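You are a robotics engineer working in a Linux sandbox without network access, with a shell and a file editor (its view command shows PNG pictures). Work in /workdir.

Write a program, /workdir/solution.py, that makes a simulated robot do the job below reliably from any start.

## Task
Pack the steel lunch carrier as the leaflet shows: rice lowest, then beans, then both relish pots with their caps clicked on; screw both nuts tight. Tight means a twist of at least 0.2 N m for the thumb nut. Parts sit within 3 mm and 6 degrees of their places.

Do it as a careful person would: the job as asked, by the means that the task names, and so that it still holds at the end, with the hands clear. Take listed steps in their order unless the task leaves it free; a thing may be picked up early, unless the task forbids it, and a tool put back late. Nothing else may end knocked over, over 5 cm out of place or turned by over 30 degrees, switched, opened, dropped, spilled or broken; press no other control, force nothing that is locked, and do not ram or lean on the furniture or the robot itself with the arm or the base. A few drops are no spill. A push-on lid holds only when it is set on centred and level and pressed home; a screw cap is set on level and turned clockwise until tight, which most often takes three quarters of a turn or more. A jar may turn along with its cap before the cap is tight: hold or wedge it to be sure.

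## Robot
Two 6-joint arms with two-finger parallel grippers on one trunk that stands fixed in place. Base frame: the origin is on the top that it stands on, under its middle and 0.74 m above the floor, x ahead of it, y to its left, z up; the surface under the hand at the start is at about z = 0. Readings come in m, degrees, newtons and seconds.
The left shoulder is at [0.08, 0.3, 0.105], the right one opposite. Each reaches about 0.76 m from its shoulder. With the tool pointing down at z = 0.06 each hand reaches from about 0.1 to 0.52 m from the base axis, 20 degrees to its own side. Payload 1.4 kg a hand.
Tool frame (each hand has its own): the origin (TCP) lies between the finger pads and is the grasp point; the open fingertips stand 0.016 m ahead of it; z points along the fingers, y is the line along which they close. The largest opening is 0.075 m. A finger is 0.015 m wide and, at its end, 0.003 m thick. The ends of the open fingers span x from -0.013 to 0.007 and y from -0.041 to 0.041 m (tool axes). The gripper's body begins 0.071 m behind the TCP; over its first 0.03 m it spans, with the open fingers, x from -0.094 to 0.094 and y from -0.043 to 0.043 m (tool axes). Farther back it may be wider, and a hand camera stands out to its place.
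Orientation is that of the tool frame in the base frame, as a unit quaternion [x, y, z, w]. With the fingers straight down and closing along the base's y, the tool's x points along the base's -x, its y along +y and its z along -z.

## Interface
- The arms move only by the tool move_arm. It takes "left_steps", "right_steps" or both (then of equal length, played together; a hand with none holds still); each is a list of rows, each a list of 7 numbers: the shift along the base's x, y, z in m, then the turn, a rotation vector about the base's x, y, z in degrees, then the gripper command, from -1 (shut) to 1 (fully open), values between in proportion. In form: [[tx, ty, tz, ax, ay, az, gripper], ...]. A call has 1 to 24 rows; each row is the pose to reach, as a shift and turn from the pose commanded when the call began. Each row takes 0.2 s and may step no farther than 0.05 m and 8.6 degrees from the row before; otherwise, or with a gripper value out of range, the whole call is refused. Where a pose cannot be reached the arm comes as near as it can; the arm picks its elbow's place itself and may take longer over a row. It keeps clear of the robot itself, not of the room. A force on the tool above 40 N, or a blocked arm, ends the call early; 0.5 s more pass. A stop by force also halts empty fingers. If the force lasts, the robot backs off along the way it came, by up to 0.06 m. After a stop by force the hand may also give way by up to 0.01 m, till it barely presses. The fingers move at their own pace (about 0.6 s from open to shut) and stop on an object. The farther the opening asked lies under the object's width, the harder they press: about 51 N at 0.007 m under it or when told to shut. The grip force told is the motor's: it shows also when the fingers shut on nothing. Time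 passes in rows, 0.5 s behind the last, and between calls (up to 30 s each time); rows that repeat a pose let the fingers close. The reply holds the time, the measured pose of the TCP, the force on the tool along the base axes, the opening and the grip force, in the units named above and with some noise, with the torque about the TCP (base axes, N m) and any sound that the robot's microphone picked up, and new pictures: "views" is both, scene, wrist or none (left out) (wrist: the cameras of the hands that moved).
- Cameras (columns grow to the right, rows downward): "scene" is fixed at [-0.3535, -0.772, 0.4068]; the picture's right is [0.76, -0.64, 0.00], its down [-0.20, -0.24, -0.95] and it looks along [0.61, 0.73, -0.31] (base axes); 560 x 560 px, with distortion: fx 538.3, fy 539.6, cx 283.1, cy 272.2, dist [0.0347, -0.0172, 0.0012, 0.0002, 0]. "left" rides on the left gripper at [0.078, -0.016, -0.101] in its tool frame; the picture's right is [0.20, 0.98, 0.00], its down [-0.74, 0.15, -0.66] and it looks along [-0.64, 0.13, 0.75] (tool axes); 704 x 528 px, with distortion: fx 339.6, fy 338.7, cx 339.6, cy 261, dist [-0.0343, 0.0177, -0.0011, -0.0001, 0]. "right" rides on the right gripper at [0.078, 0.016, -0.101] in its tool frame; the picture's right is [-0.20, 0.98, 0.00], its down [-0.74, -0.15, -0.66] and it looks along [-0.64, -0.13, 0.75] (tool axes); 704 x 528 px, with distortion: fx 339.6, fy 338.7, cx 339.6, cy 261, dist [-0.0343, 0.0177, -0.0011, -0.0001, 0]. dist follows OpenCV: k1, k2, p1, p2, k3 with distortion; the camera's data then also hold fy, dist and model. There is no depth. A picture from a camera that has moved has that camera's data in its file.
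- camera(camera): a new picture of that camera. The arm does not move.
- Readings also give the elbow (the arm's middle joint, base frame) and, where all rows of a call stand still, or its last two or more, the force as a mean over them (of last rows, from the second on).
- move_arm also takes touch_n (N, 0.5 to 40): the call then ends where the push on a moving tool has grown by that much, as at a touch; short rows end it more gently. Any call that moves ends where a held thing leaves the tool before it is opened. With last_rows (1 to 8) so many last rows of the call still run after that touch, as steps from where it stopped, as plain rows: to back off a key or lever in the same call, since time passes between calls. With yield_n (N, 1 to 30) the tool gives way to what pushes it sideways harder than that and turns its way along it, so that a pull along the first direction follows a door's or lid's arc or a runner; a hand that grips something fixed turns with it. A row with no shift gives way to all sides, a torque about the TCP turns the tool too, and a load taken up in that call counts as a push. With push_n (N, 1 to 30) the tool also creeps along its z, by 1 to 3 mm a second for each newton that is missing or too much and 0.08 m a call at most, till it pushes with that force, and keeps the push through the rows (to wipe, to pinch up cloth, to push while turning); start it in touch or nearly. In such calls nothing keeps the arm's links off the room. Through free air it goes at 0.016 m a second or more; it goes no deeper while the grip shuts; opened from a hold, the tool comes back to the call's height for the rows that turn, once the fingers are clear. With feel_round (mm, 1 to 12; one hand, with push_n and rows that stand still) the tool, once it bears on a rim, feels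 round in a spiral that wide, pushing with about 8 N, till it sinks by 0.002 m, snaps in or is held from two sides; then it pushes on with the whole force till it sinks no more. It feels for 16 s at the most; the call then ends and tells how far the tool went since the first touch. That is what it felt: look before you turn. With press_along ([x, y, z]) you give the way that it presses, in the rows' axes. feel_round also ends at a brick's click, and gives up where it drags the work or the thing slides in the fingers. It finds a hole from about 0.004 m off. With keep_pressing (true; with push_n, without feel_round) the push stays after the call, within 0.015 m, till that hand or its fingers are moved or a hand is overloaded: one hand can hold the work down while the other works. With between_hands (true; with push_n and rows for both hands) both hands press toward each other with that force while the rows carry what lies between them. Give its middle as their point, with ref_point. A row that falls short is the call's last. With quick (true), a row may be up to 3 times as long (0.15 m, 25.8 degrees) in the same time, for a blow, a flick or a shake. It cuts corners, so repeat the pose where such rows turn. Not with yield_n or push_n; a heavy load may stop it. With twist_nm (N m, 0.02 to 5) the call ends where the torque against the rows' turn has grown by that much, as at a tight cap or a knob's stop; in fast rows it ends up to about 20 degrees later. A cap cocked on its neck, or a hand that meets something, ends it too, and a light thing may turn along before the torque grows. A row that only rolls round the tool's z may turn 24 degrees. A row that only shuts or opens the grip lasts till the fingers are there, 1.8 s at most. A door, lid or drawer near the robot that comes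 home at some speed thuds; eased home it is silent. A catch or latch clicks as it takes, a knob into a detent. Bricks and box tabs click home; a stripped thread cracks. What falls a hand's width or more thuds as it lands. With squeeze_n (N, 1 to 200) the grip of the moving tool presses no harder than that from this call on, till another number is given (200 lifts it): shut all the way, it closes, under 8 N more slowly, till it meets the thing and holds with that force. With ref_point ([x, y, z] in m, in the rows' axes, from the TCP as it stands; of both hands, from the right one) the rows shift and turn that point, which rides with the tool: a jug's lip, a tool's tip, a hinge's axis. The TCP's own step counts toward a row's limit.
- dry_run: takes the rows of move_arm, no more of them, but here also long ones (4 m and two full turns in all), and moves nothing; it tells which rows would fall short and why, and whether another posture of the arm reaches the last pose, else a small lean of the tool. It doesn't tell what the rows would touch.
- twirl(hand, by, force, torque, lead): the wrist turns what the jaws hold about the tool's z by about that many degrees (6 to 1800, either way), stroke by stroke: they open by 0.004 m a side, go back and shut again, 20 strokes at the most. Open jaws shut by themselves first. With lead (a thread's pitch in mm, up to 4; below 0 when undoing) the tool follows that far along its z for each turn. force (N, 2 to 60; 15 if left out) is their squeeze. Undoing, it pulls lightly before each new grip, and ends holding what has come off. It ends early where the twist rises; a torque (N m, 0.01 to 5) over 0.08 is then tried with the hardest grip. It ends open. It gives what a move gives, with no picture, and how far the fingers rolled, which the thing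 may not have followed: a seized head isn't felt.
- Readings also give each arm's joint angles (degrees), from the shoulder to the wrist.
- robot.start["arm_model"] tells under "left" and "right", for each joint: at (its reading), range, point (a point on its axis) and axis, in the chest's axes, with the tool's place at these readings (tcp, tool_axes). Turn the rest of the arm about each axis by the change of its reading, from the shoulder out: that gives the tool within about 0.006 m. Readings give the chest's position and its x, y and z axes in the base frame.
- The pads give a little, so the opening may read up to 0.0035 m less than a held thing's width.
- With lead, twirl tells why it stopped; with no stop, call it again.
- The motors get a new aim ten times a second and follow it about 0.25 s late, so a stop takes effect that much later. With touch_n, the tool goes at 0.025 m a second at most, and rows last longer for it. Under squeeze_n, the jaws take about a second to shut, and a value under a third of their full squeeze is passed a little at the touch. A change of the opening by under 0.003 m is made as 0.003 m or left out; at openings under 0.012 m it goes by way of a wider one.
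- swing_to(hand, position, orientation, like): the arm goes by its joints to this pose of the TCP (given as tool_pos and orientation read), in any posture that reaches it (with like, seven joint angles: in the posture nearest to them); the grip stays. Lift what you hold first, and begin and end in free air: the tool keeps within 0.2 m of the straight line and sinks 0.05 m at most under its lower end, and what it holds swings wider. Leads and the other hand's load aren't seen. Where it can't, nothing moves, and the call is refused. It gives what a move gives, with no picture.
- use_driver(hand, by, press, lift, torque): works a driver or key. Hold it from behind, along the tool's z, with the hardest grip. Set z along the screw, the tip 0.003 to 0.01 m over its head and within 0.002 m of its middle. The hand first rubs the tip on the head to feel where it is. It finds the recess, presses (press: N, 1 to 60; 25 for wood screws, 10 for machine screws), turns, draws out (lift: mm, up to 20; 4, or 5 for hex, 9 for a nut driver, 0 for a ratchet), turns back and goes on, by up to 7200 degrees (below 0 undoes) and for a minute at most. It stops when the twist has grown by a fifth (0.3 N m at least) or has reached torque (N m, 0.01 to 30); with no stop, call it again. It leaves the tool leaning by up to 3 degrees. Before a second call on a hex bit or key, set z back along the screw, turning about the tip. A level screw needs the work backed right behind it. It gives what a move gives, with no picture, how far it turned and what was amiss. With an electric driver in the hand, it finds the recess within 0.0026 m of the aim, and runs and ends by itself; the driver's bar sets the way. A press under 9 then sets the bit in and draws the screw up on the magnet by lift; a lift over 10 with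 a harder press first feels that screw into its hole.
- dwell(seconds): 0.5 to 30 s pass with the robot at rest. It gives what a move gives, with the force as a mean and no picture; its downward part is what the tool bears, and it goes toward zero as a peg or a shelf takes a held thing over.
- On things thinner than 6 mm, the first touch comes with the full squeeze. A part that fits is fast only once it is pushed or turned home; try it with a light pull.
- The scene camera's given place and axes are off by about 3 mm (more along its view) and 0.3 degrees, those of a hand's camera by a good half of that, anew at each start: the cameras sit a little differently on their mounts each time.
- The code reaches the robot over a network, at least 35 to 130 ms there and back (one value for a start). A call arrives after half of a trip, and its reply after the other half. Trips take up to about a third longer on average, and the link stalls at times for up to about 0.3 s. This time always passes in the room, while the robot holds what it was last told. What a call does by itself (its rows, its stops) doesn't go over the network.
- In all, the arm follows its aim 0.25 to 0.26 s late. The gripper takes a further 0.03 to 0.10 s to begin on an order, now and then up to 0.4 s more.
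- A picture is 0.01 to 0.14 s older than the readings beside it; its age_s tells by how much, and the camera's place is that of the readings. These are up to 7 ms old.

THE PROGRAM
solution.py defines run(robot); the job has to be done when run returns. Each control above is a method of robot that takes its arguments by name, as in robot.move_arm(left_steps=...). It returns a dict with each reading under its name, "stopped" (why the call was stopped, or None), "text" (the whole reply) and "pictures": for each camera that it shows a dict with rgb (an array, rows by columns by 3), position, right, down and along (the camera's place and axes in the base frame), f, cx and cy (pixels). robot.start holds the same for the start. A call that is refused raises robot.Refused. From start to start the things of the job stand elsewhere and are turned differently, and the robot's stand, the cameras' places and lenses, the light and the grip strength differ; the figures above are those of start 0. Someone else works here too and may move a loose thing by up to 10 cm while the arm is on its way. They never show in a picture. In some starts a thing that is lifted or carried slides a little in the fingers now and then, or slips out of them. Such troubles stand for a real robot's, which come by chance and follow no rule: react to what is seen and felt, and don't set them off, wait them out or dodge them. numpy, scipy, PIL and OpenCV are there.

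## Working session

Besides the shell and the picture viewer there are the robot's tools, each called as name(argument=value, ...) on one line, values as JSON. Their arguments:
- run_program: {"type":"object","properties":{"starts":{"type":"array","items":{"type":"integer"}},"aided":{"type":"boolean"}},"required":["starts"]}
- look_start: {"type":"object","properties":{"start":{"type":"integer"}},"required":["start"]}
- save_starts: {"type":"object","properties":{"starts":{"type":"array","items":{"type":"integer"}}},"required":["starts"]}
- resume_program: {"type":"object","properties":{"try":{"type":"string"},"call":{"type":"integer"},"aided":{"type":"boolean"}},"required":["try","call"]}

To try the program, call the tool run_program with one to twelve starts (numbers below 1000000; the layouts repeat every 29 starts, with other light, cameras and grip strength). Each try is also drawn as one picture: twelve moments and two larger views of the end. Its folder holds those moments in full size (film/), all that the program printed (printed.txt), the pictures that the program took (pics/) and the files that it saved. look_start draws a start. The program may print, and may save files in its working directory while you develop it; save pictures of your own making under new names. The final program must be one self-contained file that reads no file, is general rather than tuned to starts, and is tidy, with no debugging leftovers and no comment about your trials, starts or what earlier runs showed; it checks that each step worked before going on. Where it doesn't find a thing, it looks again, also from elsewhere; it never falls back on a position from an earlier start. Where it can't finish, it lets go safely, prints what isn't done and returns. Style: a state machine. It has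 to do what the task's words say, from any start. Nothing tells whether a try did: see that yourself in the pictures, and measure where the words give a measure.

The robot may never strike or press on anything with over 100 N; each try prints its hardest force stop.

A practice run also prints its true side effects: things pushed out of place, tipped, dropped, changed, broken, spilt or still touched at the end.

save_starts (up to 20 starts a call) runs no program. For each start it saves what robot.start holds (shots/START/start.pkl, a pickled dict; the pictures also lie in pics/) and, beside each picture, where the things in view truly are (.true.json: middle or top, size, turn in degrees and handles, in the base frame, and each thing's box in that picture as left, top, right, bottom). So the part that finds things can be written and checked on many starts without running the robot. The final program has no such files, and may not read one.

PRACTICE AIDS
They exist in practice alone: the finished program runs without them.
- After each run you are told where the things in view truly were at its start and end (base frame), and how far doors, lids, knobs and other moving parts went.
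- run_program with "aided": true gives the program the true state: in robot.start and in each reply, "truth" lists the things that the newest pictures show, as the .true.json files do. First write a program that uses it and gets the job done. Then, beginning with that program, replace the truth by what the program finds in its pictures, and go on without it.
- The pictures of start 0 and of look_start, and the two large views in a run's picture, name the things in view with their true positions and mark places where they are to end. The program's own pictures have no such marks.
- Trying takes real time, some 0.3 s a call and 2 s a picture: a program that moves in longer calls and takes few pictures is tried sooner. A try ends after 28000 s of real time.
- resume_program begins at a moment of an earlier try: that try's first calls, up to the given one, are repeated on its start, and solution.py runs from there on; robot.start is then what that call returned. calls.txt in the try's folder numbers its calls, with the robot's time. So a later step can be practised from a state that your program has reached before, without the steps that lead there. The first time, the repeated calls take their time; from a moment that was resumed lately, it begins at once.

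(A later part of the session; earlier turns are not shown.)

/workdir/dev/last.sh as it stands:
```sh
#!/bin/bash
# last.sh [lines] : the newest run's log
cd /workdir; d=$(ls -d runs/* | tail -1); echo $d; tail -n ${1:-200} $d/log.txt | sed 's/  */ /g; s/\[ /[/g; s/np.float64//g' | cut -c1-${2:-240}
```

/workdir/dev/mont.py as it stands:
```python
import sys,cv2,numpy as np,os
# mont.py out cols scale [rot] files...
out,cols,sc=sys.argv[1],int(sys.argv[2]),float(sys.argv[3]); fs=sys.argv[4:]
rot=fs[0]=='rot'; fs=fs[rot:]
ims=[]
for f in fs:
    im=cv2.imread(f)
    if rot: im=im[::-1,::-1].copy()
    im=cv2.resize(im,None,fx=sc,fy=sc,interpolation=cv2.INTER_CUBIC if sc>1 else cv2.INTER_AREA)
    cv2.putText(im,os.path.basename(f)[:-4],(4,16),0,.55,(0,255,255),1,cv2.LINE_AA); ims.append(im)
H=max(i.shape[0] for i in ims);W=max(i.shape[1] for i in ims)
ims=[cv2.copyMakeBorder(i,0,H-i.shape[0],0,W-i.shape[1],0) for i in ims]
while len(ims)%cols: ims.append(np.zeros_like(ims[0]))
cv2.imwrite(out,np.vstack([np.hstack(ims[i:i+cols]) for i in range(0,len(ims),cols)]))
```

resume_program(try="016_start3", call=87, aided=true)

```text
start 3: the program crashed; ended at 178 s after 33 calls; force stops 0; side effects: lunch lid is still touched; picture: runs/017_start3/film.png
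truly, at the start (base frame, m): lunch carrier frame middle [0.196, -0.071, 0.084], turned -105.0 degrees; rice tin middle [0.205, 0.314, 0.031], turned 0.0 degrees; dished tin lid middle [0.363, 0.444, 0.015], turned 180.0 degrees; bean tin middle [0.205, 0.184, 0.031], turned 0.0 degrees; dished tin lid middle [0.363, 0.314, 0.015], turned 180.0 degrees; relish tin middle [0.205, 0.444, 0.031], turned 0.0 degrees; dished tin lid middle [0.363, 0.184, 0.015], turned 180.0 degrees; relish pot middle [0.163, -0.226, 0.02], turned 179.0 degrees; relish pot middle [0.162, -0.294, 0.02], turned 179.0 degrees; carrying bar middle [0.292, -0.273, 0.032], turned -91.0 degrees; red lunch spoon middle [0.321, -0.363, 0.078], turned -91.0 degrees; blue lunch fork middle [0.321, -0.413, 0.077], turned -91.0 degrees; relish pot cap middle [0.231, -0.227, 0.013], turned 179.0 degrees; thumb nut middle [0.161, -0.401, 0.016], turned 179.0 degrees; relish pot cap middle [0.23, -0.295, 0.013], turned 179.0 degrees; thumb nut middle [0.229, -0.402, 0.016], turned 179.0 degrees
truly, at the end (base frame, m): lunch carrier frame middle [0.196, -0.071, 0.084], turned -105.0 degrees; rice tin middle [0.182, -0.067, 0.029], turned -104.0 degrees; dished tin lid middle [0.363, 0.444, 0.015], turned 180.0 degrees; bean tin middle [0.181, -0.068, 0.077], turned -105.0 degrees; dished tin lid middle [0.363, 0.313, 0.039], turned 180.0 degrees; relish tin middle [0.205, 0.444, 0.031], turned 0.0 degrees; dished tin lid middle [0.181, -0.068, 0.048], turned 170.0 degrees; relish pot middle [0.163, -0.226, 0.02], turned 179.0 degrees; relish pot middle [0.162, -0.294, 0.02], turned 179.0 degrees; carrying bar middle [0.292, -0.273, 0.032], turned -91.0 degrees; red lunch spoon middle [0.321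, -0.363, 0.078], turned -91.0 degrees; blue lunch fork middle [0.321, -0.413, 0.077], turned -91.0 degrees; relish pot cap middle [0.231, -0.227, 0.013], turned 179.0 degrees; thumb nut middle [0.229, -0.402, 0.016], turned 179.0 degrees; large green board middle [0.275, 0.314, 0.004], turned -90.0 degrees; small green board middle [0.247, -0.317, 0.019], turned -91.0 degrees
Traceback (most recent call last):
  File "solution.py", line 1192, in run
    step(r,W,L,LID,b,pose((0,0,35.5)),9)
    ~~~~^^^^^^^^^^^^^^^^^^^^^^^^^^^^^^^^
  File "solution.py", line 1183, in step
    t=loose(W,part); W.take(arm,t,base.pose@spot,over or entry+15); W.set_down(arm,base,spot,entry,points,over); W.let_go(arm); W.inspect(arm,t,base)
                                                                    ~~~~~~~~~~^^^^^^^^^^^^^^^^^^^^^^^^^^^^^^^^^
  File "solution.py", line 1096, in set_down
    self.go(arm, hand(over))
    ~~~~~~~^^^^^^^^^^^^^^^^^
  File "solution.py", line 884, in go
    if not arm.travel(goal, self.obstacles(arm.load)):
           ~~~~~~~~~~^^^^^^^^^^^^^^^^^^^^^^^^^^^^^^^^
  File "solution.py", line 781, in travel
    raise Trouble(f"the {self.side} arm has no free way there")
<run_path>.Trouble: the left arm has no free way there
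```

```bash
cd /workdir; dev/last.sh; d=$(ls -d runs/* | tail -1); python3 dev/mont.py /tmp/m.png 3 0.6 $(ls -v $d/p*.jpg | tail -6)
```

```text
runs/017_start3
grip bean tin [(-8.0), (-8.4), (-8.6), (-8.9), (-9.7), (-10.0), (-10.2), (-10.5)] 11.9
pre 0.75 [0.38 -0.18 0.01 -0.01 0.01 -0.5 ] [-0.09 0.05 -1.15 0.58 -0.69 0.02]
shut 1.8 51.3 [0.28 0.45 -1.13 0.23 0.19 -0.16]
lifted [0.25 1.7 -0.37 0.15 0.07 0.17] [-0.12 -0.03 -0.14 0.02 -0.17 -0.11]
 load 0.88 [-0.5 -0.9 0.31 -0.23 0.08 1.12] 1.8
over -94.26 [0.46 -0.58 0.08 0.58 -0.61 0.03] [-0.08 -0.09 -0.18 0.05 -0.14 -0.07]
 load 0.86 [-0.29 0.04 0.16 -0.18 0.18 -0.13] 1.8
 carrier 0.36 [0.1 0.53 0. -0. -0. 0.66] [-0.05 -0.3 -0.7 0.04 0.19 -0.08]
set [0.25 0.65 -0.05 0.08 0.69 0. ]
in [-0.07 -0.17 -0.18 -0.2 -0.13 0.01] [1.4 -5.4 1.2]
rest [-0.2 -1.82 0.93 -0.65 -1.7 1.34] [-0.2 -0.6 1.3]
 carrier 0.32 [-0.82 0.26 -0. -0. -0. -0.07] [0.46 -0.15 0.19 0.11 0.26 0.04]
placed bean tin 0.6 [2.49 1.14 52.21 0.22 -0.17 -2.01]
TRUE [([0.181, -0.068, 0.077], -105.0, 0, [0.054, 0.1])]
grip lid [(-3.8), (-1.8), (-3.3)] -0.17
pre 0.92 [-0.33 -0.06 0. -0. 0. -0.04] [0.08 0.01 -0.11 0. -0.26 0. ]
shut 16.6 50.6 [-0.64 -0.08 0.05 -0.17 0.01 0.03]
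lifted [-0.27 -1.06 -1.1 0.14 0.13 -0.32] [-0.08 -0.01 -0.04 0.03 0.02 0.1 ]
 load 0.9 [-0.01 -0.78 -4.36 -2.83 -0.1 0. ] 16.6
```

```bash
cd /workdir; ls; ls dev dev/src runs; wc -l dev/src/*.py; cat dev/build.sh; cat dev/src/a_geometry.py dev/src/b_shapes.py
```

```text
__pycache__
dev
pics
runs
shots
solution.py
start0
dev:
ba1.py
ba2.py
build.sh
em.py
kin.py
last.sh
lib0.py
mont.py
off.py
poses_006_start1.pkl
poses_006_start9.pkl
rec.py
sfm.py
shapefit.py
src
t_survey.py
v0.py
v1.py
v2.py
x1.py
x2.py
x3.py
x4.py
x5.py
x6.py
x7.py

dev/src:
a_geometry.py
b_shapes.py
c_vision.py
d_arm.py
e_survey.py
f_world.py
g_hands.py

runs:
002_start1
004_start0
005_start9
006_start1
006_start9
007_start9
008_start0
008_start12
008_start20
008_start3
008_start7
009_start3
010_start3
011_start3
012_start3
013_start3
014_start3
015_start3
016_start3
017_start3
  196 dev/src/a_geometry.py
  180 dev/src/b_shapes.py
  241 dev/src/c_vision.py
  164 dev/src/d_arm.py
   72 dev/src/e_survey.py
  102 dev/src/f_world.py
  173 dev/src/g_hands.py
 1128 total
#!/bin/bash
# build.sh [dev files...]: solution.py from the sources, then any dev files
cd /workdir/dev; cat src/*.py "$@" > ../solution.py; python3 -m py_compile ../solution.py && wc -l ../solution.py
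import copy
import functools
import itertools
from dataclasses import dataclass

import cv2
import numpy as np
from scipy.spatial import ConvexHull
from scipy.spatial.transform import Rotation

DEG = np.pi / 180
X, Y, Z = np.eye(3)


# ---------------------------------------------------------------- rigid motions

def vec(*values):
    return np.array(values, float)


def norm(v):
    return np.linalg.norm(v, axis=-1)


def unit(v):
    return v / (norm(v)[..., None] + 1e-12)


def wrap(angle, period=360.0):
    return (angle + period / 2) % period - period / 2


def rotation(rotvec):
    return cv2.Rodrigues(np.asarray(rotvec, float))[0]


def rotvec(matrix):
    skew = vec(matrix[2, 1] - matrix[1, 2], matrix[0, 2] - matrix[2, 0], matrix[1, 0] - matrix[0, 1]) / 2
    angle = np.arctan2(norm(skew), (np.trace(matrix) - 1) / 2)
    return unit(skew) * angle if angle < 3 else cv2.Rodrigues(np.ascontiguousarray(matrix))[0].ravel()


def pose(position=(0, 0, 0), axes=np.eye(3)):
    T = np.eye(4)
    T[:3, :3], T[:3, 3] = axes, position
    return T


def tidy_pose(position, axes):
    u, _, vt = np.linalg.svd(np.array(axes, float))
    return pose(position, u @ vt)


def upright(position, yaw=0.0):
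    return pose(position, rotation(Z * yaw * DEG))


def inverse(T):
    return pose(-T[:3, 3] @ T[:3, :3], T[:3, :3].T)


def place(T, points):
    return np.asarray(points) @ T[:3, :3].T + T[:3, 3]


def shifted(T, shift):
    return pose(T[:3, 3] + shift, T[:3, :3])


def raised(T, height):
    return shifted(T, Z * height)


def nudged(T, twist):
    """T shifted by twist[:3] and turned about its own origin by twist[3:], along the outer axes."""
    return pose(T[:3, 3] + twist[:3], rotation(twist[3:]) @ T[:3, :3])


def between(A, B):
    """The twist that nudges A onto B."""
    return np.r_[B[:3, 3] - A[:3, 3], rotvec(B[:3, :3] @ A[:3, :3].T)]


def turned_about(point, rotvec_):
    R = rotation(rotvec_)
    return pose(point - R @ point, R)


def yaw_of(T):
    return np.arctan2(T[1, 0], T[0, 0]) / DEG


def tilt_of(T):
    return np.arccos(np.clip(T[2, 2], -1, 1)) / DEG


def heading(v):
    return np.arctan2(v[1], v[0]) / DEG


def picture_pose(picture):
    return tidy_pose(vec(*picture["position"]) * 1000, np.transpose([picture[axis] for axis in ("right", "down", "along")]))


def read_pose(reply, side):
    return pose(vec(*reply[side + "_tool_pos"]) * 1000, Rotation.from_quat(reply[side + "_orientation"]).as_matrix())


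def hand_pose(position, yaw=0.0, pitch=0.0):
    """Fingers down, the camera looking toward yaw; pitch swings the fingers that way too."""
    return pose(position, rotation(Z * yaw * DEG) @ rotation(Y * (180 - pitch) * DEG))


# ---------------------------------------------------------------- arm kinematics

class Chain:
    """One arm's joints, and the calibration that turns motor readings into true poses.

    The calibration holds six joint offsets, a shift and a turn of the arm's foot,
    and a shift and a turn of the camera on its mount.
    """

    SPREAD = np.r_[vec(.7, .5, .5, 6, 3, 3) * DEG, 25, 12, 12, vec(.3, .3, .1) * DEG, .5, .5, .5, vec(.2, .2, .2) * DEG]
    FOOT_PITCH = -0.55 * DEG

    def __init__(self, start, side):
        model = start["arm_model"][side]
        self.real = [i for i, (low, high) in enumerate(model["range"]) if high > low]
        chest = vec(*start["chest position"])
        self.at = np.array(model["at"])[self.real] * DEG
        self.low, self.high = np.array(model["range"])[self.real].T * DEG
        self.points = (np.array(model["point"])[self.real] + chest) * 1000
        self.axes = unit(np.array(model["axis"])[self.real])
        self.tool = tidy_pose((chest + model["tcp"]) * 1000, np.transpose(model["tool_axes"]))
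        self.foot = self.points[0] * vec(1, 1, 0)
        self.mount = inverse(self.tool) @ picture_pose(start["pictures"][side])
        self.calibration = np.zeros(18)

    @staticmethod
    def bend(q):
        """How the joints give under the arm's own weight."""
        return vec(0, 0.3 * np.sin(q[1]), 0.55, 1.25 * np.sin(q[1:4].sum()), 0.95 * np.cos(q[4]), 0) * DEG

    def forward(self, q, true=True):
        """The tool's pose, with the joints' axes and a point on each."""
        T = np.eye(4)
        if true:
            q = q + self.bend(q) + self.calibration[:6]
            T = shifted(turned_about(self.foot, self.calibration[9:12] + Y * self.FOOT_PITCH), self.calibration[6:9])
        axes, points = self.axes.copy(), self.points.copy()
        for i in range(6):
            axes[i], points[i] = T[:3, :3] @ axes[i], place(T, points[i])
            T = T @ turned_about(self.points[i], self.axes[i] * (q[i] - self.at[i]))
        return T @ self.tool, axes, points

    def tool_pose(self, q, true=True):
        return self.forward(q, true)[0]

    @staticmethod
    def jacobian(point, axes, points):
        return np.r_[np.cross(axes, point - points).T, axes.T]

    def solve(self, goal, q, true=True):
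        """Joint angles for a tool pose, heedless of the limits; None where it is out of reach."""
        weight = vec(1, 1, 1, 200, 200, 200)
        for _ in range(30):
            T, axes, points = self.forward(q, true)
            error = between(T, goal) * weight
            if norm(error) < 0.01:
                return q
            J = self.jacobian(T[:3, 3], axes, points) * weight[:, None]
            step = np.linalg.solve(J.T @ J + np.eye(6), J.T @ error)
            q = q + step / max(1, np.abs(step).max() / 0.5)
        return None

    def margin(self, q):
        """Degrees left to the nearest joint limit."""
        return -np.inf if q is None else min((q - self.low).min(), (self.high - q).min()) / DEG

    @property
    def camera_on_tool(self):
        return nudged(self.mount, self.calibration[12:])

    def camera_pose(self, q):
        return self.tool_pose(q) @ self.camera_on_tool

    def camera_jacobian(self, q):
        """How the calibration nudges the camera."""
        T, axes, points = self.forward(q)
        eye = place(T, self.mount[:3, 3])
        J = np.zeros((6, 18))
        J[:, :6] = self.jacobian(eye, axes, points)
        J[:3, 6:9] = np.eye(3)
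        J[:, 9:12] = self.jacobian(eye, np.eye(3), self.foot)
        J[:3, 12:15] = J[3:, 15:] = T[:3, :3]
        return J


# ---------------------------------------------------------------- outlines
# An outline has a row for each sample: point, tangent, the way it faces, tone and tube radius.
# The inside lies left of the tangent; the tone is the colour step from outside to inside.

ANY = vec(0, 0, 0)
BRIGHT = unit(vec(1, 1, 1))
STEEL = unit(vec(1, 0, 0.6))
WHITE = unit(vec(0.5, 0.3, 1))
ORANGE = unit(vec(1, 0, -1))
RED = unit(vec(0.6, -1, -0.4))
BLUE = unit(vec(-1, -0.2, 0.7))
BLACK = unit(vec(0, -1, -0.3))
NEAR, FAR = (1, 0), (-1, 0)


def samples(points, tangents, tone, swell=0.0, facing=ANY):
    columns = [np.broadcast_to(column, (len(points), 3)) for column in (points, tangents, facing, tone)]
    return np.column_stack(columns + [np.full(len(points), float(swell))])


def ring(radius, z, tone, count, facing=(0, 0), x=0.0, y=0.0, swell=0.0, arc=(0, 360)):
    """A level circle, seen where the way given by facing (outward, upward) points toward the eye."""
    angles = (arc[0] + (np.arange(count) + 0.5) / count * (arc[1] - arc[0])) * DEG
    out = np.c_[np.cos(angles), np.sin(angles), np.zeros(count)]
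    return samples(vec(x, y, z) + radius * out, np.cross(Z, out), tone, swell, facing[0] * out + facing[1] * Z)


def line(a, b, tone, count, swell=0.0, facing=ANY):
    a, b = vec(*a), vec(*b)
    return samples(a + (b - a) * (np.arange(count)[:, None] + 0.5) / count, unit(b - a), tone, swell, facing)


def shaft(a, b, radius, tone, count):
    return np.vstack([line(a, b, tone, count, radius), line(b, a, tone, count, radius)])


def join(*outlines):
    return np.vstack(outlines)


def oval(half_width, half_height, z, count):
    """An upright ellipse in the plane of x and z."""
    cos, sin = (f((np.arange(count) + 0.5) / count * 2 * np.pi)[:, None] for f in (np.cos, np.sin))
    return samples(X * half_width * cos + Z * (z + half_height * sin), unit(Z * half_height * cos - X * half_width * sin), ANY)


def moved(outline, T):
    return np.c_[place(T, outline[:, :3]), outline[:, 3:6] @ T[:3, :3].T, outline[:, 6:9] @ T[:3, :3].T, outline[:, 9:]]


def drum(radius, bottom, top, tone, count, x=0.0, y=0.0):
    """The silhouette of an upright cylinder, seen from above."""
    return join(ring(radius, bottom, tone, count, NEAR, x, y), ring(radius, top, tone, count, FAR, x, y),
                shaft((x, y, bottom), (x, y, top), radius, tone, int(count * (top - bottom) / (6 * radius)) + 1))


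def plate(half_length, half_width, corner, middle, tone, spacing):
    """The top edge of a flat plate with round corners."""
    pieces = []
    for quarter, (along, across) in enumerate([(half_length, half_width), (half_width, half_length)] * 2):
        side = line((corner - along, -across, 0), (along - corner, -across, 0), tone, round(2 * along / spacing))
        bend = ring(corner, 0, tone, round(1.6 * corner / spacing), x=along - corner, y=corner - across, arc=(-90, 0))
        points, tangents = (join(side, bend)[:, i:i + 3] @ rotation(Z * quarter * np.pi / 2).T for i in (0, 3))
        pieces.append(samples(points + middle, tangents, tone))
    return join(*pieces)


# ---------------------------------------------------------------- the parts
# Each stands on its origin; x runs along its ears, rods, holes or flat side.

@dataclass(eq=False)
class Part:
    """A kind of thing. Its round body hides what lies behind; after a turn by period it looks the same."""

    name: str
    outline: np.ndarray
    radius: float = 0.0
    height: float = 0.0
    period: float = 0.0
    hollow: bool = False
    least: float = 0.55

    def planes(self):
        """Planes that enclose it."""
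        normals = unit(np.vstack([ring(1, 0, ANY, 24, arc=(-7.5, 352.5))[:, :3], Z, -Z]))
        reach = (self.outline[:, :3] @ normals.T + np.abs(self.outline[:, 12:])).max(0)
        return np.c_[normals, -np.r_[reach[:-1], 0]]


SIDES = (-1, 1)
ROD_X, ROD_TOP = 64.0, 168.0
PLATE_TOP = 6.0
SOCKET_X, SOCKET_Y, SOCKET_TOP = 30.0, 71.8, 45.4
RIM_RADIUS, RIM_TOP = 49.1, 45.3
EAR_BOTTOM = 27.0
SEAT_X = 22.5
BOARD_TOP = 8.0


RIM = join(ring(RIM_RADIUS, 44.5, STEEL, 80, swell=1.2), ring(RIM_RADIUS, 44.5, -WHITE, 80, swell=-1.2))
EARS = join(*[join(ring(7.8, 38.9, ANY, 20, FAR, side * ROD_X, arc=(-50 - 90 * side, 230 - 90 * side)),
                   ring(7.8, EAR_BOTTOM, ANY, 20, NEAR, side * ROD_X, arc=(-50 - 90 * side, 230 - 90 * side)),
                   ring(3.72, 38.9, -BRIGHT, 18, x=side * ROD_X)) for side in SIDES])


def tin_part(name, band):
    outline = join(ring(49.33, 44.5, ANY, 80, (-1, 0.1), swell=0.87), ring(48.1, 44.9, ANY, 80, (1, -0.1)), EARS,
                   ring(50.15, 6.9, band, 40, (1, -0.15)), ring(50.15, 18.8, -band, 40, (1, -0.15)),
                   ring(47.7, 2.2, ANY, 40, (1, -0.3), swell=2.5), shaft((0, 0, 20), (0, 0, 42), 50, ANY, 5))
    return Part(name, outline, 47.3, 44.5, 180, hollow=True, least=0.5)


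def cutlery_part(name, tone, head):
    neck = [line((side * 3.2, 0, 80), (side * 3.2, 0, 95), ANY, 5) for side in SIDES]
    return Part(name, join(shaft((0, 0, 32), (0, 0, 74), 4.8, tone, 14), ring(4.3, 78, tone, 8, FAR), *neck, head), period=180)


RICE = tin_part("rice tin", unit(vec(1, 0.3, -1)))
BEANS = tin_part("bean tin", RED)
RELISH = tin_part("relish tin", unit(vec(-0.3, -1, 0.7)))
TINS = (RICE, BEANS, RELISH)
LID = Part("lid", join(ring(52.13, 11.9, STEEL, 80), ring(44.4, 11.9, ANY, 60), drum(8.9, 0.8, 10.4, -BRIGHT, 20)),
           51.3, 11.3, hollow=True)
POT = Part("relish pot", join(ring(13.8, 24.5, RED, 36), ring(19, 0, WHITE, 36, NEAR), shaft((0, 0, 0), (0, 0, 17), 19, WHITE, 5),
                              ring(19, 17.6, WHITE, 36, (1, 0.4)), ring(16.3, 23.4, WHITE, 36, (-1, -0.4))), 15, 22)
CAP = Part("cap", drum(18.9, 0, 8.7, ORANGE, 44), 18, 8)
NUT = Part("thumb nut", join(drum(12.7, 0, 16, BLACK, 36), ring(2.9, 16, -BRIGHT, 14)), 11, 15, least=0.4)
BAR = Part("carrying bar", join(plate(75, 10.1, 0, (0, 0, 5.1), STEEL, 5.3), shaft((-18, 0, 39.4), (18, 0, 39.4), 6.6, BLACK, 8),
                                *[ring(3.58, 5.1, -STEEL, 14, x=side * ROD_X) for side in SIDES]), period=180)
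SPOON = cutlery_part("spoon", RED, oval(15.1, 20.9, 117.6, 32))
FORK = cutlery_part("fork", BLUE, join(line((-10, 0, 108.4), (10, 0, 108.4), ANY, 6), *[
    join(line((side * 11.3, 0, 99), (side * 11.3, 0, 137), ANY, 10), line((side * 4, 0, 98.3), (side * 10, 0, 98.3), ANY, 3))
    for side in SIDES]))
FRAME = Part("frame", join(plate(80, 70.5, 20.7, (0, 14.1, 5.1), ANY, 6.1), *[
    join(drum(8.06, 5.1, SOCKET_TOP, tone, 16, side * SOCKET_X, SOCKET_Y),
         ring(5.16, SOCKET_TOP, -BRIGHT, 14, x=side * SOCKET_X, y=SOCKET_Y),
         shaft((side * ROD_X, 0, 6), (side * ROD_X, 0, 126), 2.95, ANY, 20),
         shaft((side * ROD_X, 0, 126), (side * ROD_X, 0, 155), 2.95, ANY, 12),
         shaft((side * ROD_X, 0, 157), (side * ROD_X, 0, ROD_TOP - 1), 2.8, ANY, 4))
    for side, tone in zip(SIDES, (RED, BLUE))]), period=360)


# ---------------------------------------------------------------- the hand

def box(xs, ys, zs):
    return np.array(list(itertools.product(xs, ys, zs)), float)


def hand_bodies(width):
    """Corners of the convex pieces of the hand that its own camera sees."""
    bodies = [box((-90, 6), (-49, 49), (-100, -69)), box((-90, 14), (-26, 26), (-100, -68))]
    for side in SIDES:
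        tip = box((-3, 8), (0, 1.5), (14,)), box((-16, 8), (0, 6), (-14,))
        root = tip[1], box((-45, 7), (0, 24), (-52,)), box((-85, 7), (0, 25), (-70,))
        bodies += [(np.vstack(piece) + Y * width / 2) * vec(1, side, 1) for piece in (tip, root)]
    return bodies


@functools.cache
def hand_hulls(width, camera_y):
    """The bounding planes of all pieces of the hand, its wrist and its camera."""
    mount = [box((-76, -12), (-32, 32), (-190, -100)), box((64, 92), (camera_y - 14, camera_y + 14), (-117, -86)),
             np.vstack([box((-14,), (-10, 10), (-126, -104)), box((66,), (camera_y - 9, camera_y + 9), (-120, -100))])]
    return [np.unique(ConvexHull(corners).equations.round(4), axis=0) for corners in hand_bodies(width) + mount]


def finger_outline(width, camera_side):
    pieces = []
    for side in SIDES:
        edges = [((6.4, 7.0, -9.1), (6.2, 3.0, 13.9), 10), ((6.5, 20.9, -44.1), (6.4, 8.0, -13.1), 20),
                 ((-11.4, -0.2, 7.9), (-47.7, 2.1, -32.1), 22), ((4.4, 0.9, 17.3), (4.4, 0.3, 17.3), 3),
                 ((4.4, 26.5, -57.1), (4.4, 26.4, -52.1), 6) if side == camera_side else
                 ((5.4, 24.1, -65.1), (5.4, 24.0, -51.1), 12)]
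        for a, b, count in edges:
            ends = [(vec(*end) + Y * width / 2) * vec(1, side, 1) for end in (a, b)]
            pieces.append(line(*ends[::side], -BRIGHT, count))
    return join(*pieces)
```

```bash
cd /workdir; cat dev/src/c_vision.py
```

```text
# ---------------------------------------------------------------- pictures

class View:
    """One picture of a hand camera, with the arm's joints when it was taken."""

    def __init__(self, picture, chain, q, width):
        rgb = picture["rgb"].astype(np.float32)
        self.image = cv2.GaussianBlur(rgb / max(np.percentile(rgb, 90), 30.0), (0, 0), 0.8).astype(np.float32)
        self.focal = vec(picture["f"], picture.get("fy", picture["f"]))
        self.middle = vec(picture["cx"], picture["cy"])
        self.dist = vec(*picture.get("dist", np.zeros(5)))
        self.chain, self.q, self.width = chain, q, width
        self.slack, self.anchor, self.spread = np.zeros(6), np.zeros(6), VIEW_SLACK
        self.blockers = []
        self.update()
        self.clear = np.zeros(rgb.shape[:2], np.uint8)
        self.clear[5:-5, 5:-5] = 1

    def update(self):
        self.pose = nudged(self.chain.camera_pose(self.q), self.slack)
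        self.eye = self.pose[:3, 3]

    @property
    def tool(self):
        return self.pose @ inverse(self.chain.camera_on_tool)

    def project(self, points):
        local = (points - self.eye) @ self.pose[:3, :3]
        depth = np.maximum(local[..., 2], 1.0)
        x, y = local[..., 0] / depth, local[..., 1] / depth
        k1, k2, p1, p2, _ = self.dist
        r2 = np.minimum(x * x + y * y, 4.0)
        gain = 1 + r2 * (k1 + r2 * k2)
        return np.stack([x * gain + 2 * p1 * x * y + p2 * (r2 + 2 * x * x),
                         y * gain + 2 * p2 * x * y + p1 * (r2 + 2 * y * y)], -1) * self.focal + self.middle

    def hide(self, corners, margin=5):
        """Disregard what lies behind the convex body with these corners."""
        hull = cv2.convexHull(np.clip(self.project(corners), -5000, 5000).astype(np.int32))
        cv2.fillConvexPoly(self.clear, hull, 0)
        cv2.polylines(self.clear, [hull], True, 0, 2 * margin)

    def hide_hand(self):
        for corners in hand_bodies(self.width):
            self.hide(place(self.tool, corners))
        return self

    def lookup(self, table, pixels):
        rows, columns = self.clear.shape
        return table[np.clip(pixels[..., 1] + 0.5, 0, rows - 1).astype(int),
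                     np.clip(pixels[..., 0] + 0.5, 0, columns - 1).astype(int)]

    def unblocked(self, points):
        hidden = np.zeros(len(points), bool)
        for thing in self.blockers:
            if thing.part.radius:
                hidden |= thing.hides(self.eye, points)
        return ~hidden

    def trace(self, outline, T, shifts=0.0):
        """An outline's points at pose T, their pixels, the outward normals there, and which are in sight."""
        points = place(T, outline[:, 0:3]) + shifts
        ray = points - self.eye
        outward = np.cross(ray, outline[:, 3:6] @ T[:3, :3].T)
        gap, swell = norm(outward), outline[:, 12]
        bulge = swell / np.sqrt(np.maximum(1 - (swell / (gap + 1e-9)) ** 2, 0.1))
        outward = unit(outward)
        points = points + outward * bulge[..., None]
        pixels = self.project(points)
        along = unit(self.project(points + outline[:, 3:6] @ T[:3, :3].T * 0.1) - pixels)
        normals = along[..., ::-1] * vec(-1, 1)
        facing = outline[:, 6:9] @ T[:3, :3].T
        seen = (self.lookup(self.clear, pixels) > 0) & ((facing * ray).sum(-1) <= -swell * norm(facing))
        return points, pixels, normals, seen & (gap > 0.15 * norm(ray))

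    def measure(self, outline, T, reach):
        """Seek each edge within reach pixels: the points, how far outward the edges lie, their normals and weights."""
        points, pixels, normals, seen = self.trace(outline, T)
        seen &= self.unblocked(points)
        points, pixels, normals, tone = points[seen], pixels[seen], normals[seen], outline[seen, 9:12]
        if not len(points):
            return points, np.zeros(0), normals, np.zeros(0)
        steps = np.arange(-reach - 1.5, reach + 1.6, 0.5)
        profile = 0
        for aside in (-1.2, 0, 1.2):
            where = (pixels + aside * normals[:, ::-1] * vec(1, -1))[:, None] + normals[:, None] * steps[:, None]
            profile = profile + cv2.remap(self.image, where.astype(np.float32), None, cv2.INTER_LINEAR,
                                          borderMode=cv2.BORDER_REPLICATE) / 3
        steps, strength = steps[2:-2], toned(profile[:, :-4] - profile[:, 4:], tone[:, None])
        left, middle, right = strength[:, :-2], strength[:, 1:-1], strength[:, 2:]
        merit = middle * (middle > left) * (middle >= right) * np.exp(-(steps[1:-1] / reach) ** 2)
        best = (np.arange(len(points)), merit.argmax(1))
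        left, middle, right = left[best], middle[best], right[best]
        offsets = steps[1:-1][best[1]] + np.clip((right - left) / (4 * np.maximum(2 * middle - left - right, 1e-6)), -1, 1)
        return points, offsets, normals, np.clip((middle - 0.02) / 0.06, 0, 1) * (merit[best] > 0)


def toned(difference, tone):
    """How well a colour step from outside to inside agrees with a tone; without a tone any step counts."""
    return np.where(norm(tone) > 0, (difference * tone).sum(-1), norm(difference))


# ---------------------------------------------------------------- finding and fitting things

def leeway(aside, up, tilt, turn):
    return vec(aside, aside, up, tilt * DEG, tilt * DEG, turn * DEG)


STANDING = leeway(100, 0.3, 0.1, 10)
VIEW_SLACK = leeway(0.25, 0.25, 0.08, 0.08)


class Thing:
    """A part at a pose; spread tells how far a fit may take it from the pose it is expected at."""

    def __init__(self, part, T, spread=STANDING):
        self.part, self.outline = part, part.outline
        self.expect(T, spread)

    def expect(self, T, spread):
        self.pose, self.expected, self.spread = T, T, spread

    @property
    def at(self):
        return self.pose[:3, 3]

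    def hides(self, eye, points):
        """Which points its round body keeps from the eye; into a hollow one the eye sees from above."""
        radius, height = self.part.radius, self.part.height
        eye, points = (place(inverse(self.pose), p) for p in (eye, points))
        rays = points - eye
        top, bottom = ((z - eye[2]) / (rays[:, 2] + 1e-9) for z in (height, 0))
        enters, leaves = np.clip(np.sort([top, bottom], axis=0), 0, 1)
        nearest = np.clip(-rays[:, :2] @ eye[:2] / (norm(rays[:, :2]) ** 2 + 1e-9), enters, leaves)
        through = (leaves > enters) & (norm(eye[:2] + nearest[:, None] * rays[:, :2]) < radius)
        inside = (norm(points[:, :2]) < 0.9 * radius) & (points[:, 2] > 0) & (norm(eye[:2] + top[:, None] * rays[:, :2]) < radius)
        return through & ~(inside & self.part.hollow)


def match(views, outline, T, shifts, blur):
    """For each shift of pose T: how much of the outline shows within blur mm in the pictures, from -1 to 1."""
    total = count = 0
    for view in views:
        points, pixels, normals, seen = view.trace(outline, T, shifts[:, None])
        across = normals * (blur * view.focal[0] / norm(points - view.eye))[..., None]
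        inside, outside = (view.lookup(view.image, pixels + side * across) for side in SIDES)
        step = toned(inside - outside, outline[:, 9:12]) / (0.05 + 0.03 * (inside + outside).sum(-1))
        total, count = total + (np.clip(step, -1, 1) * seen).sum(1), count + seen.sum(1)
    return total / np.maximum(count, 0.5 * len(outline))


def search(views, outline, around, reach, pitch, yaws=(0,), apart=20, most=1):
    """The best poses, level with the pose around and within reach of it, each with its match."""
    xs, ys = (np.arange(-(r // pitch), r // pitch + 1) * pitch for r in np.broadcast_to(reach, 2))
    shifts = np.array([(x, y, 0.0) for x in xs for y in ys])
    poses = [nudged(around, vec(0, 0, 0, 0, 0, yaw * DEG)) for yaw in yaws]
    blocks = np.array_split(shifts, 1 + len(shifts) * len(outline) // 100000)
    scores = np.array([np.concatenate([match(views, outline, T, block, 0.7 * pitch) for block in blocks]) for T in poses])
    found = []
    while len(found) < most and scores.max() > 0:
        turn, shift = np.unravel_index(scores.argmax(), scores.shape)
        found.append((shifted(poses[turn], shifts[shift]), scores[turn, shift]))
        scores[:, norm(shifts - shifts[shift]) < apart] = 0
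    return found


def edge_terms(view, thing, reach):
    """Edge offsets in pixels, their weights, and how nudging the thing and the camera moves the outline."""
    points, offsets, normals, weights = view.measure(thing.outline, thing.pose, reach)
    pixels = view.project(points)
    slope = np.stack([((view.project(points + 0.1 * axis) - pixels) * normals).sum(-1) for axis in np.eye(3)], -1) / 0.1
    return offsets, weights, np.c_[slope, np.cross(points - thing.at, slope), -slope, -np.cross(points - view.eye, slope)]


def adjust(sightings, reaches=(6, 4, 3, 2, 2), chains=()):
    """Fit the things of all (view, thing) pairs to their edges, and with them these arms' calibration."""
    views = list(dict.fromkeys(view for view, _ in sightings))
    things = list(dict.fromkeys(thing for _, thing in sightings))
    owners = views + things + list(chains)
    spreads = [owner.spread for owner in views + things] + [chain.SPREAD for chain in chains]
    ends = np.cumsum([len(spread) for spread in spreads])
    slots = {owner: np.arange(end - len(spread), end) for owner, spread, end in zip(owners, spreads, ends)}
    stiffness = np.concatenate(spreads) ** -2.0
    for reach in reaches:
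        strain = np.concatenate([view.slack - view.anchor for view in views] + [between(t.expected, t.pose) for t in things]
                                + [chain.calibration for chain in chains])
        mounts = {view: view.chain.camera_jacobian(view.q) for view in views if view.chain in chains}
        terms = []
        for view, thing in sightings:
            offsets, weights, J = edge_terms(view, thing, reach)
            index = np.r_[slots[thing], slots[view]]
            if view in mounts:
                J, index = np.c_[J, J[:, 6:] @ mounts[view]], np.r_[index, slots[view.chain]]
            terms.append((offsets, weights, J, index))
        step = np.zeros(len(strain))
        for scale in reach * vec(1, 0.5, 0.25, 0.2):
            H, g = np.diag(stiffness), -stiffness * strain
            for offsets, weights, J, index in terms:
                weighted = J.T * weights / (1 + ((offsets - J @ step[index]) / scale) ** 2) ** 2
                H[np.ix_(index, index)] += weighted @ J
                g[index] += weighted @ offsets
            step = np.linalg.solve(H, g)
        for chain in chains:
            chain.calibration = chain.calibration + step[slots[chain]]
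        for thing in things:
            thing.pose = nudged(thing.pose, step[slots[thing]])
        for view in views:
            view.slack = view.slack + step[slots[view]]
            view.update()


def fit(views, thing, reaches=(6, 4, 3, 2, 2)):
    adjust([(view, thing) for view in views], reaches)
    return support(views, thing)


def support(views, thing):
    """The share of a thing's outline in sight that lies on edges."""
    hits = [weights * (np.abs(offsets) < 1) for _, offsets, _, weights in
            (view.measure(thing.outline, thing.pose, 3) for view in views)]
    return sum(map(np.sum, hits)) / max(sum(map(len, hits)), 0.3 * len(thing.outline))


def find_mount(view):
    """Set a chain's camera mount from where the open fingers show in its picture."""
    chain = view.chain
    outline = finger_outline(view.width, np.sign(chain.mount[1, 3]))
    fingers = Thing(Part("fingers", outline), view.tool, leeway(3, 3, 0.25, 0.25))
    if fit([view], fingers, (16, 12, 8, 5, 3, 2)) > 0.5:
        chain.mount = inverse(fingers.pose) @ view.pose
    view.slack = np.zeros(6)
    view.update()


def fit_alone(view, thing, reaches):
    """Fit a thing to a view whose own pose is settled."""
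    settled = copy.copy(view)
    settled.anchor, settled.spread = view.slack, VIEW_SLACK / 100
    return fit([settled], thing, reaches)
```

```bash
cd /workdir; cat dev/src/d_arm.py
```

```text
# ---------------------------------------------------------------- moving an arm

class Trouble(Exception):
    """A step did not work."""


class Arm:
    """Moves a hand through true poses, making up for the joints' friction and give.

    The trim is what the last picture showed the calibration to be off by, there. The joints are
    springs, so the hand exerts a force (to bear a load or to press) by being aimed beside its pose.
    """

    DRAG = vec(0.16, 0.22, 0.17, 0.21, 0.18, 0.17) * DEG
    PLAY = vec(0.12, 0, 0, 0, 0, 0) * DEG
    STIFFNESS = vec(80, 80, 80, 10, 10, 10) * 1000
    OPEN = 75.0

    def __init__(self, robot, side):
        self.robot, self.side = robot, side
        self.chain = Chain(robot.start, side)
        self.q = self.chain.at
        self.read(robot.start)
        self.opening = self.OPEN
        self.sag, self.trim = np.zeros(6), np.eye(4)
        self.force, self.force_point = np.zeros(3), np.zeros(3)
        self.load, self.hold = None, np.eye(4)
        self.take_stand()

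    def read(self, reply):
        joints = vec(*reply[self.side + "_joint angles"])[self.chain.real] * DEG
        exact = self.chain.solve(read_pose(reply, self.side), joints, true=False)
        self.motors = joints if exact is None else exact
        self.q = np.clip(self.q, self.motors - self.PLAY, self.motors + self.PLAY)
        self.width = reply[self.side + "_width"] * 1000
        self.reply = reply

    def take_stand(self):
        self.command = self.chain.tool_pose(self.motors, true=False)
        self.aim, self.way, self.lean = self.q, np.zeros(6), np.zeros(6)

    @property
    def pose(self):
        return self.trim @ self.chain.tool_pose(self.q)

    def give(self, q):
        """How far the joints must be aimed beside q for the hand to exert its force."""
        T, axes, points = self.chain.forward(q)
        return self.force @ self.chain.jacobian(place(T, self.force_point), axes, points)[:3] / self.STIFFNESS

    def solve(self, T):
        """Joint angles for a pose, found from a posture that faces its wrist."""
        facing = heading(place(T, (-44, 0, -180)) - self.chain.foot)
        swing, roll = vec(facing, wrap(facing - heading(T[:3, 1]) + 90)) * np.sign(self.chain.axes[0, 2])
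        return self.chain.solve(T, vec(swing, 0, 80, 70, 90, roll) * DEG)

    def margin(self, *poses):
        return min(self.chain.margin(self.solve(T)) for T in poses)

    def leaned(self, T):
        """The pose, with the fingers leaning outward as far as the joints need."""
        axis = unit(np.cross(T[:3, 3] - self.chain.foot, Z))
        leans = [nudged(T, np.r_[0, 0, 0, axis * lean * DEG]) for lean in range(0, 40, 3)]
        return next((lean for lean in leans if self.margin(lean) > 3), T)

    def plan(self, poses, q, step=30.0):
        """Joint angles along straight lines through the poses; None where one is out of reach."""
        path, start = [], self.chain.tool_pose(q)
        for goal in (inverse(self.trim) @ T for T in poses):
            twist = between(start, goal)
            count = int(max(norm(twist[:3]) / step, norm(twist[3:]) / (min(step, 24) / 4 * DEG))) + 1
            for i in range(1, count + 1):
                q = self.chain.solve(nudged(start, twist * i / count), q)
                if self.chain.margin(q) < 0.3:
                    return None
                path.append(q)
            start = goal
        return path

    def send(self, twists, **options):
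        rows = [[*map(float, np.r_[twist[:3] / 1000, twist[3:] / DEG]), 2 * self.opening / self.OPEN - 1] for twist in twists]
        self.read(self.robot.move_arm(**{self.side + "_steps": rows}, **options))

    def play(self, path, touching=False, **options):
        """Play joint angles as rows; tells whether they all ran. In touch with something the sag is not learnt."""
        self.way = self.way * touching
        for first in range(0, len(path), 24):
            twists, origin = [], self.command
            for q in path[first:first + 24]:
                self.way = np.clip(self.way + (q - self.aim) / (0.1 * DEG), -1, 1)
                change = self.give(q) - self.lean
                self.aim, self.lean = q, self.lean + change / max(1, np.abs(change).max() / (1.2 * DEG))
                self.command = self.chain.tool_pose(q + self.sag + self.lean + (self.DRAG + self.PLAY) * self.way, true=False)
                twists.append(between(origin, self.command))
            self.send(twists, **options)
            if self.reply["stopped"] or any("out of reach" in key for key in self.reply):
                self.take_stand()
                return False
        if not touching:
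            error = self.aim - self.q
            self.sag = np.clip(self.sag + error * np.interp(np.abs(error) / DEG, (0.15, 0.6), (0.4, 0.9)), -2 * DEG, 2 * DEG)
            self.aim = self.q
        return True

    def move(self, *poses, step=30.0, touching=False, **options):
        path = self.plan(poses, self.aim, step)
        if path is None:
            raise Trouble(f"the {self.side} arm cannot reach there")
        return self.play(path + path[-1:], touching, **options)

    def miss(self, goal, points=((0, 0, 0),)):
        """How far these points of the tool are from where the goal has them."""
        return place(self.pose, points) - place(goal, points)

    def settle(self, goal, within=0.7, points=((0, 0, 0),), tries=6):
        for _ in range(tries):
            if norm(self.miss(goal, points) * vec(1, 1, 0.6)).max() < within:
                break
            self.move(goal, step=15)

    def grip(self, opening, **options):
        self.opening = opening
        self.send(np.zeros((2, 6)), **options)

    def look(self):
        self.read(self.robot.dwell(seconds=0.5))
        picture = self.robot.camera(camera=self.side)["pictures"][self.side]
        view = View(picture, self.chain, self.q, self.width).hide_hand()
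        view.slack = between(view.pose, self.trim @ view.pose)
        view.update()
        return view

    def clearance(self, T, opening, obstacles, hold=None):
        """The least gap between the obstacles and the hand at pose T, with its load if that is held at hold."""
        points, gaps = place(inverse(T), obstacles[:, :3]), [50.0]
        near = norm(points - vec(-10, 0, -60)) < 220
        points, swell = points[near], obstacles[near, 3]
        bodies = [(points, planes) for planes in hand_hulls(round(opening), round(self.chain.mount[1, 3]))]
        if hold is not None:
            bodies.append((place(inverse(hold), points), self.load.part.planes))
        if near.any():
            gaps += [((inner @ planes[:, :3].T + planes[:, 3]).max(1) - swell).min() for inner, planes in bodies]
        return min(gaps)

    def travel(self, goal, obstacles, room=12.0):
        """Go to a pose by the lowest way that keeps clear of the obstacles."""
        self.trim = np.eye(4)
        start, hold = self.pose, self.hold if self.load else None
        opening = max(self.width, self.opening)
        ends = [(T[:3, 3], self.clearance(T, opening, obstacles, hold) - 2) for T in (start, goal)]
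        for height in range(0, 300, 20):
            stops = [self.leaned(raised(T, height - T[2, 3])) for T in (start, goal) if T[2, 3] < height]
            path = self.plan(stops + [goal], self.aim) if stops or not height else None
            if path is None:
                continue
            corners = [start] + stops + [goal]
            way = [nudged(A, between(A, B) * share) for A, B in zip(corners, corners[1:])
                   for share in np.linspace(0, 1, int(norm(between(A, B) * vec(1, 1, 1, 120, 120, 120)) / 12) + 2)]
            if all(self.clearance(T, opening, obstacles, hold) >= min([room] + [gap for at, gap in ends if norm((T[:3, 3] - at)[:2]) < 25])
                   for T in way):
                return self.play(path + path[-1:])
        raise Trouble(f"the {self.side} arm has no free way there")
```

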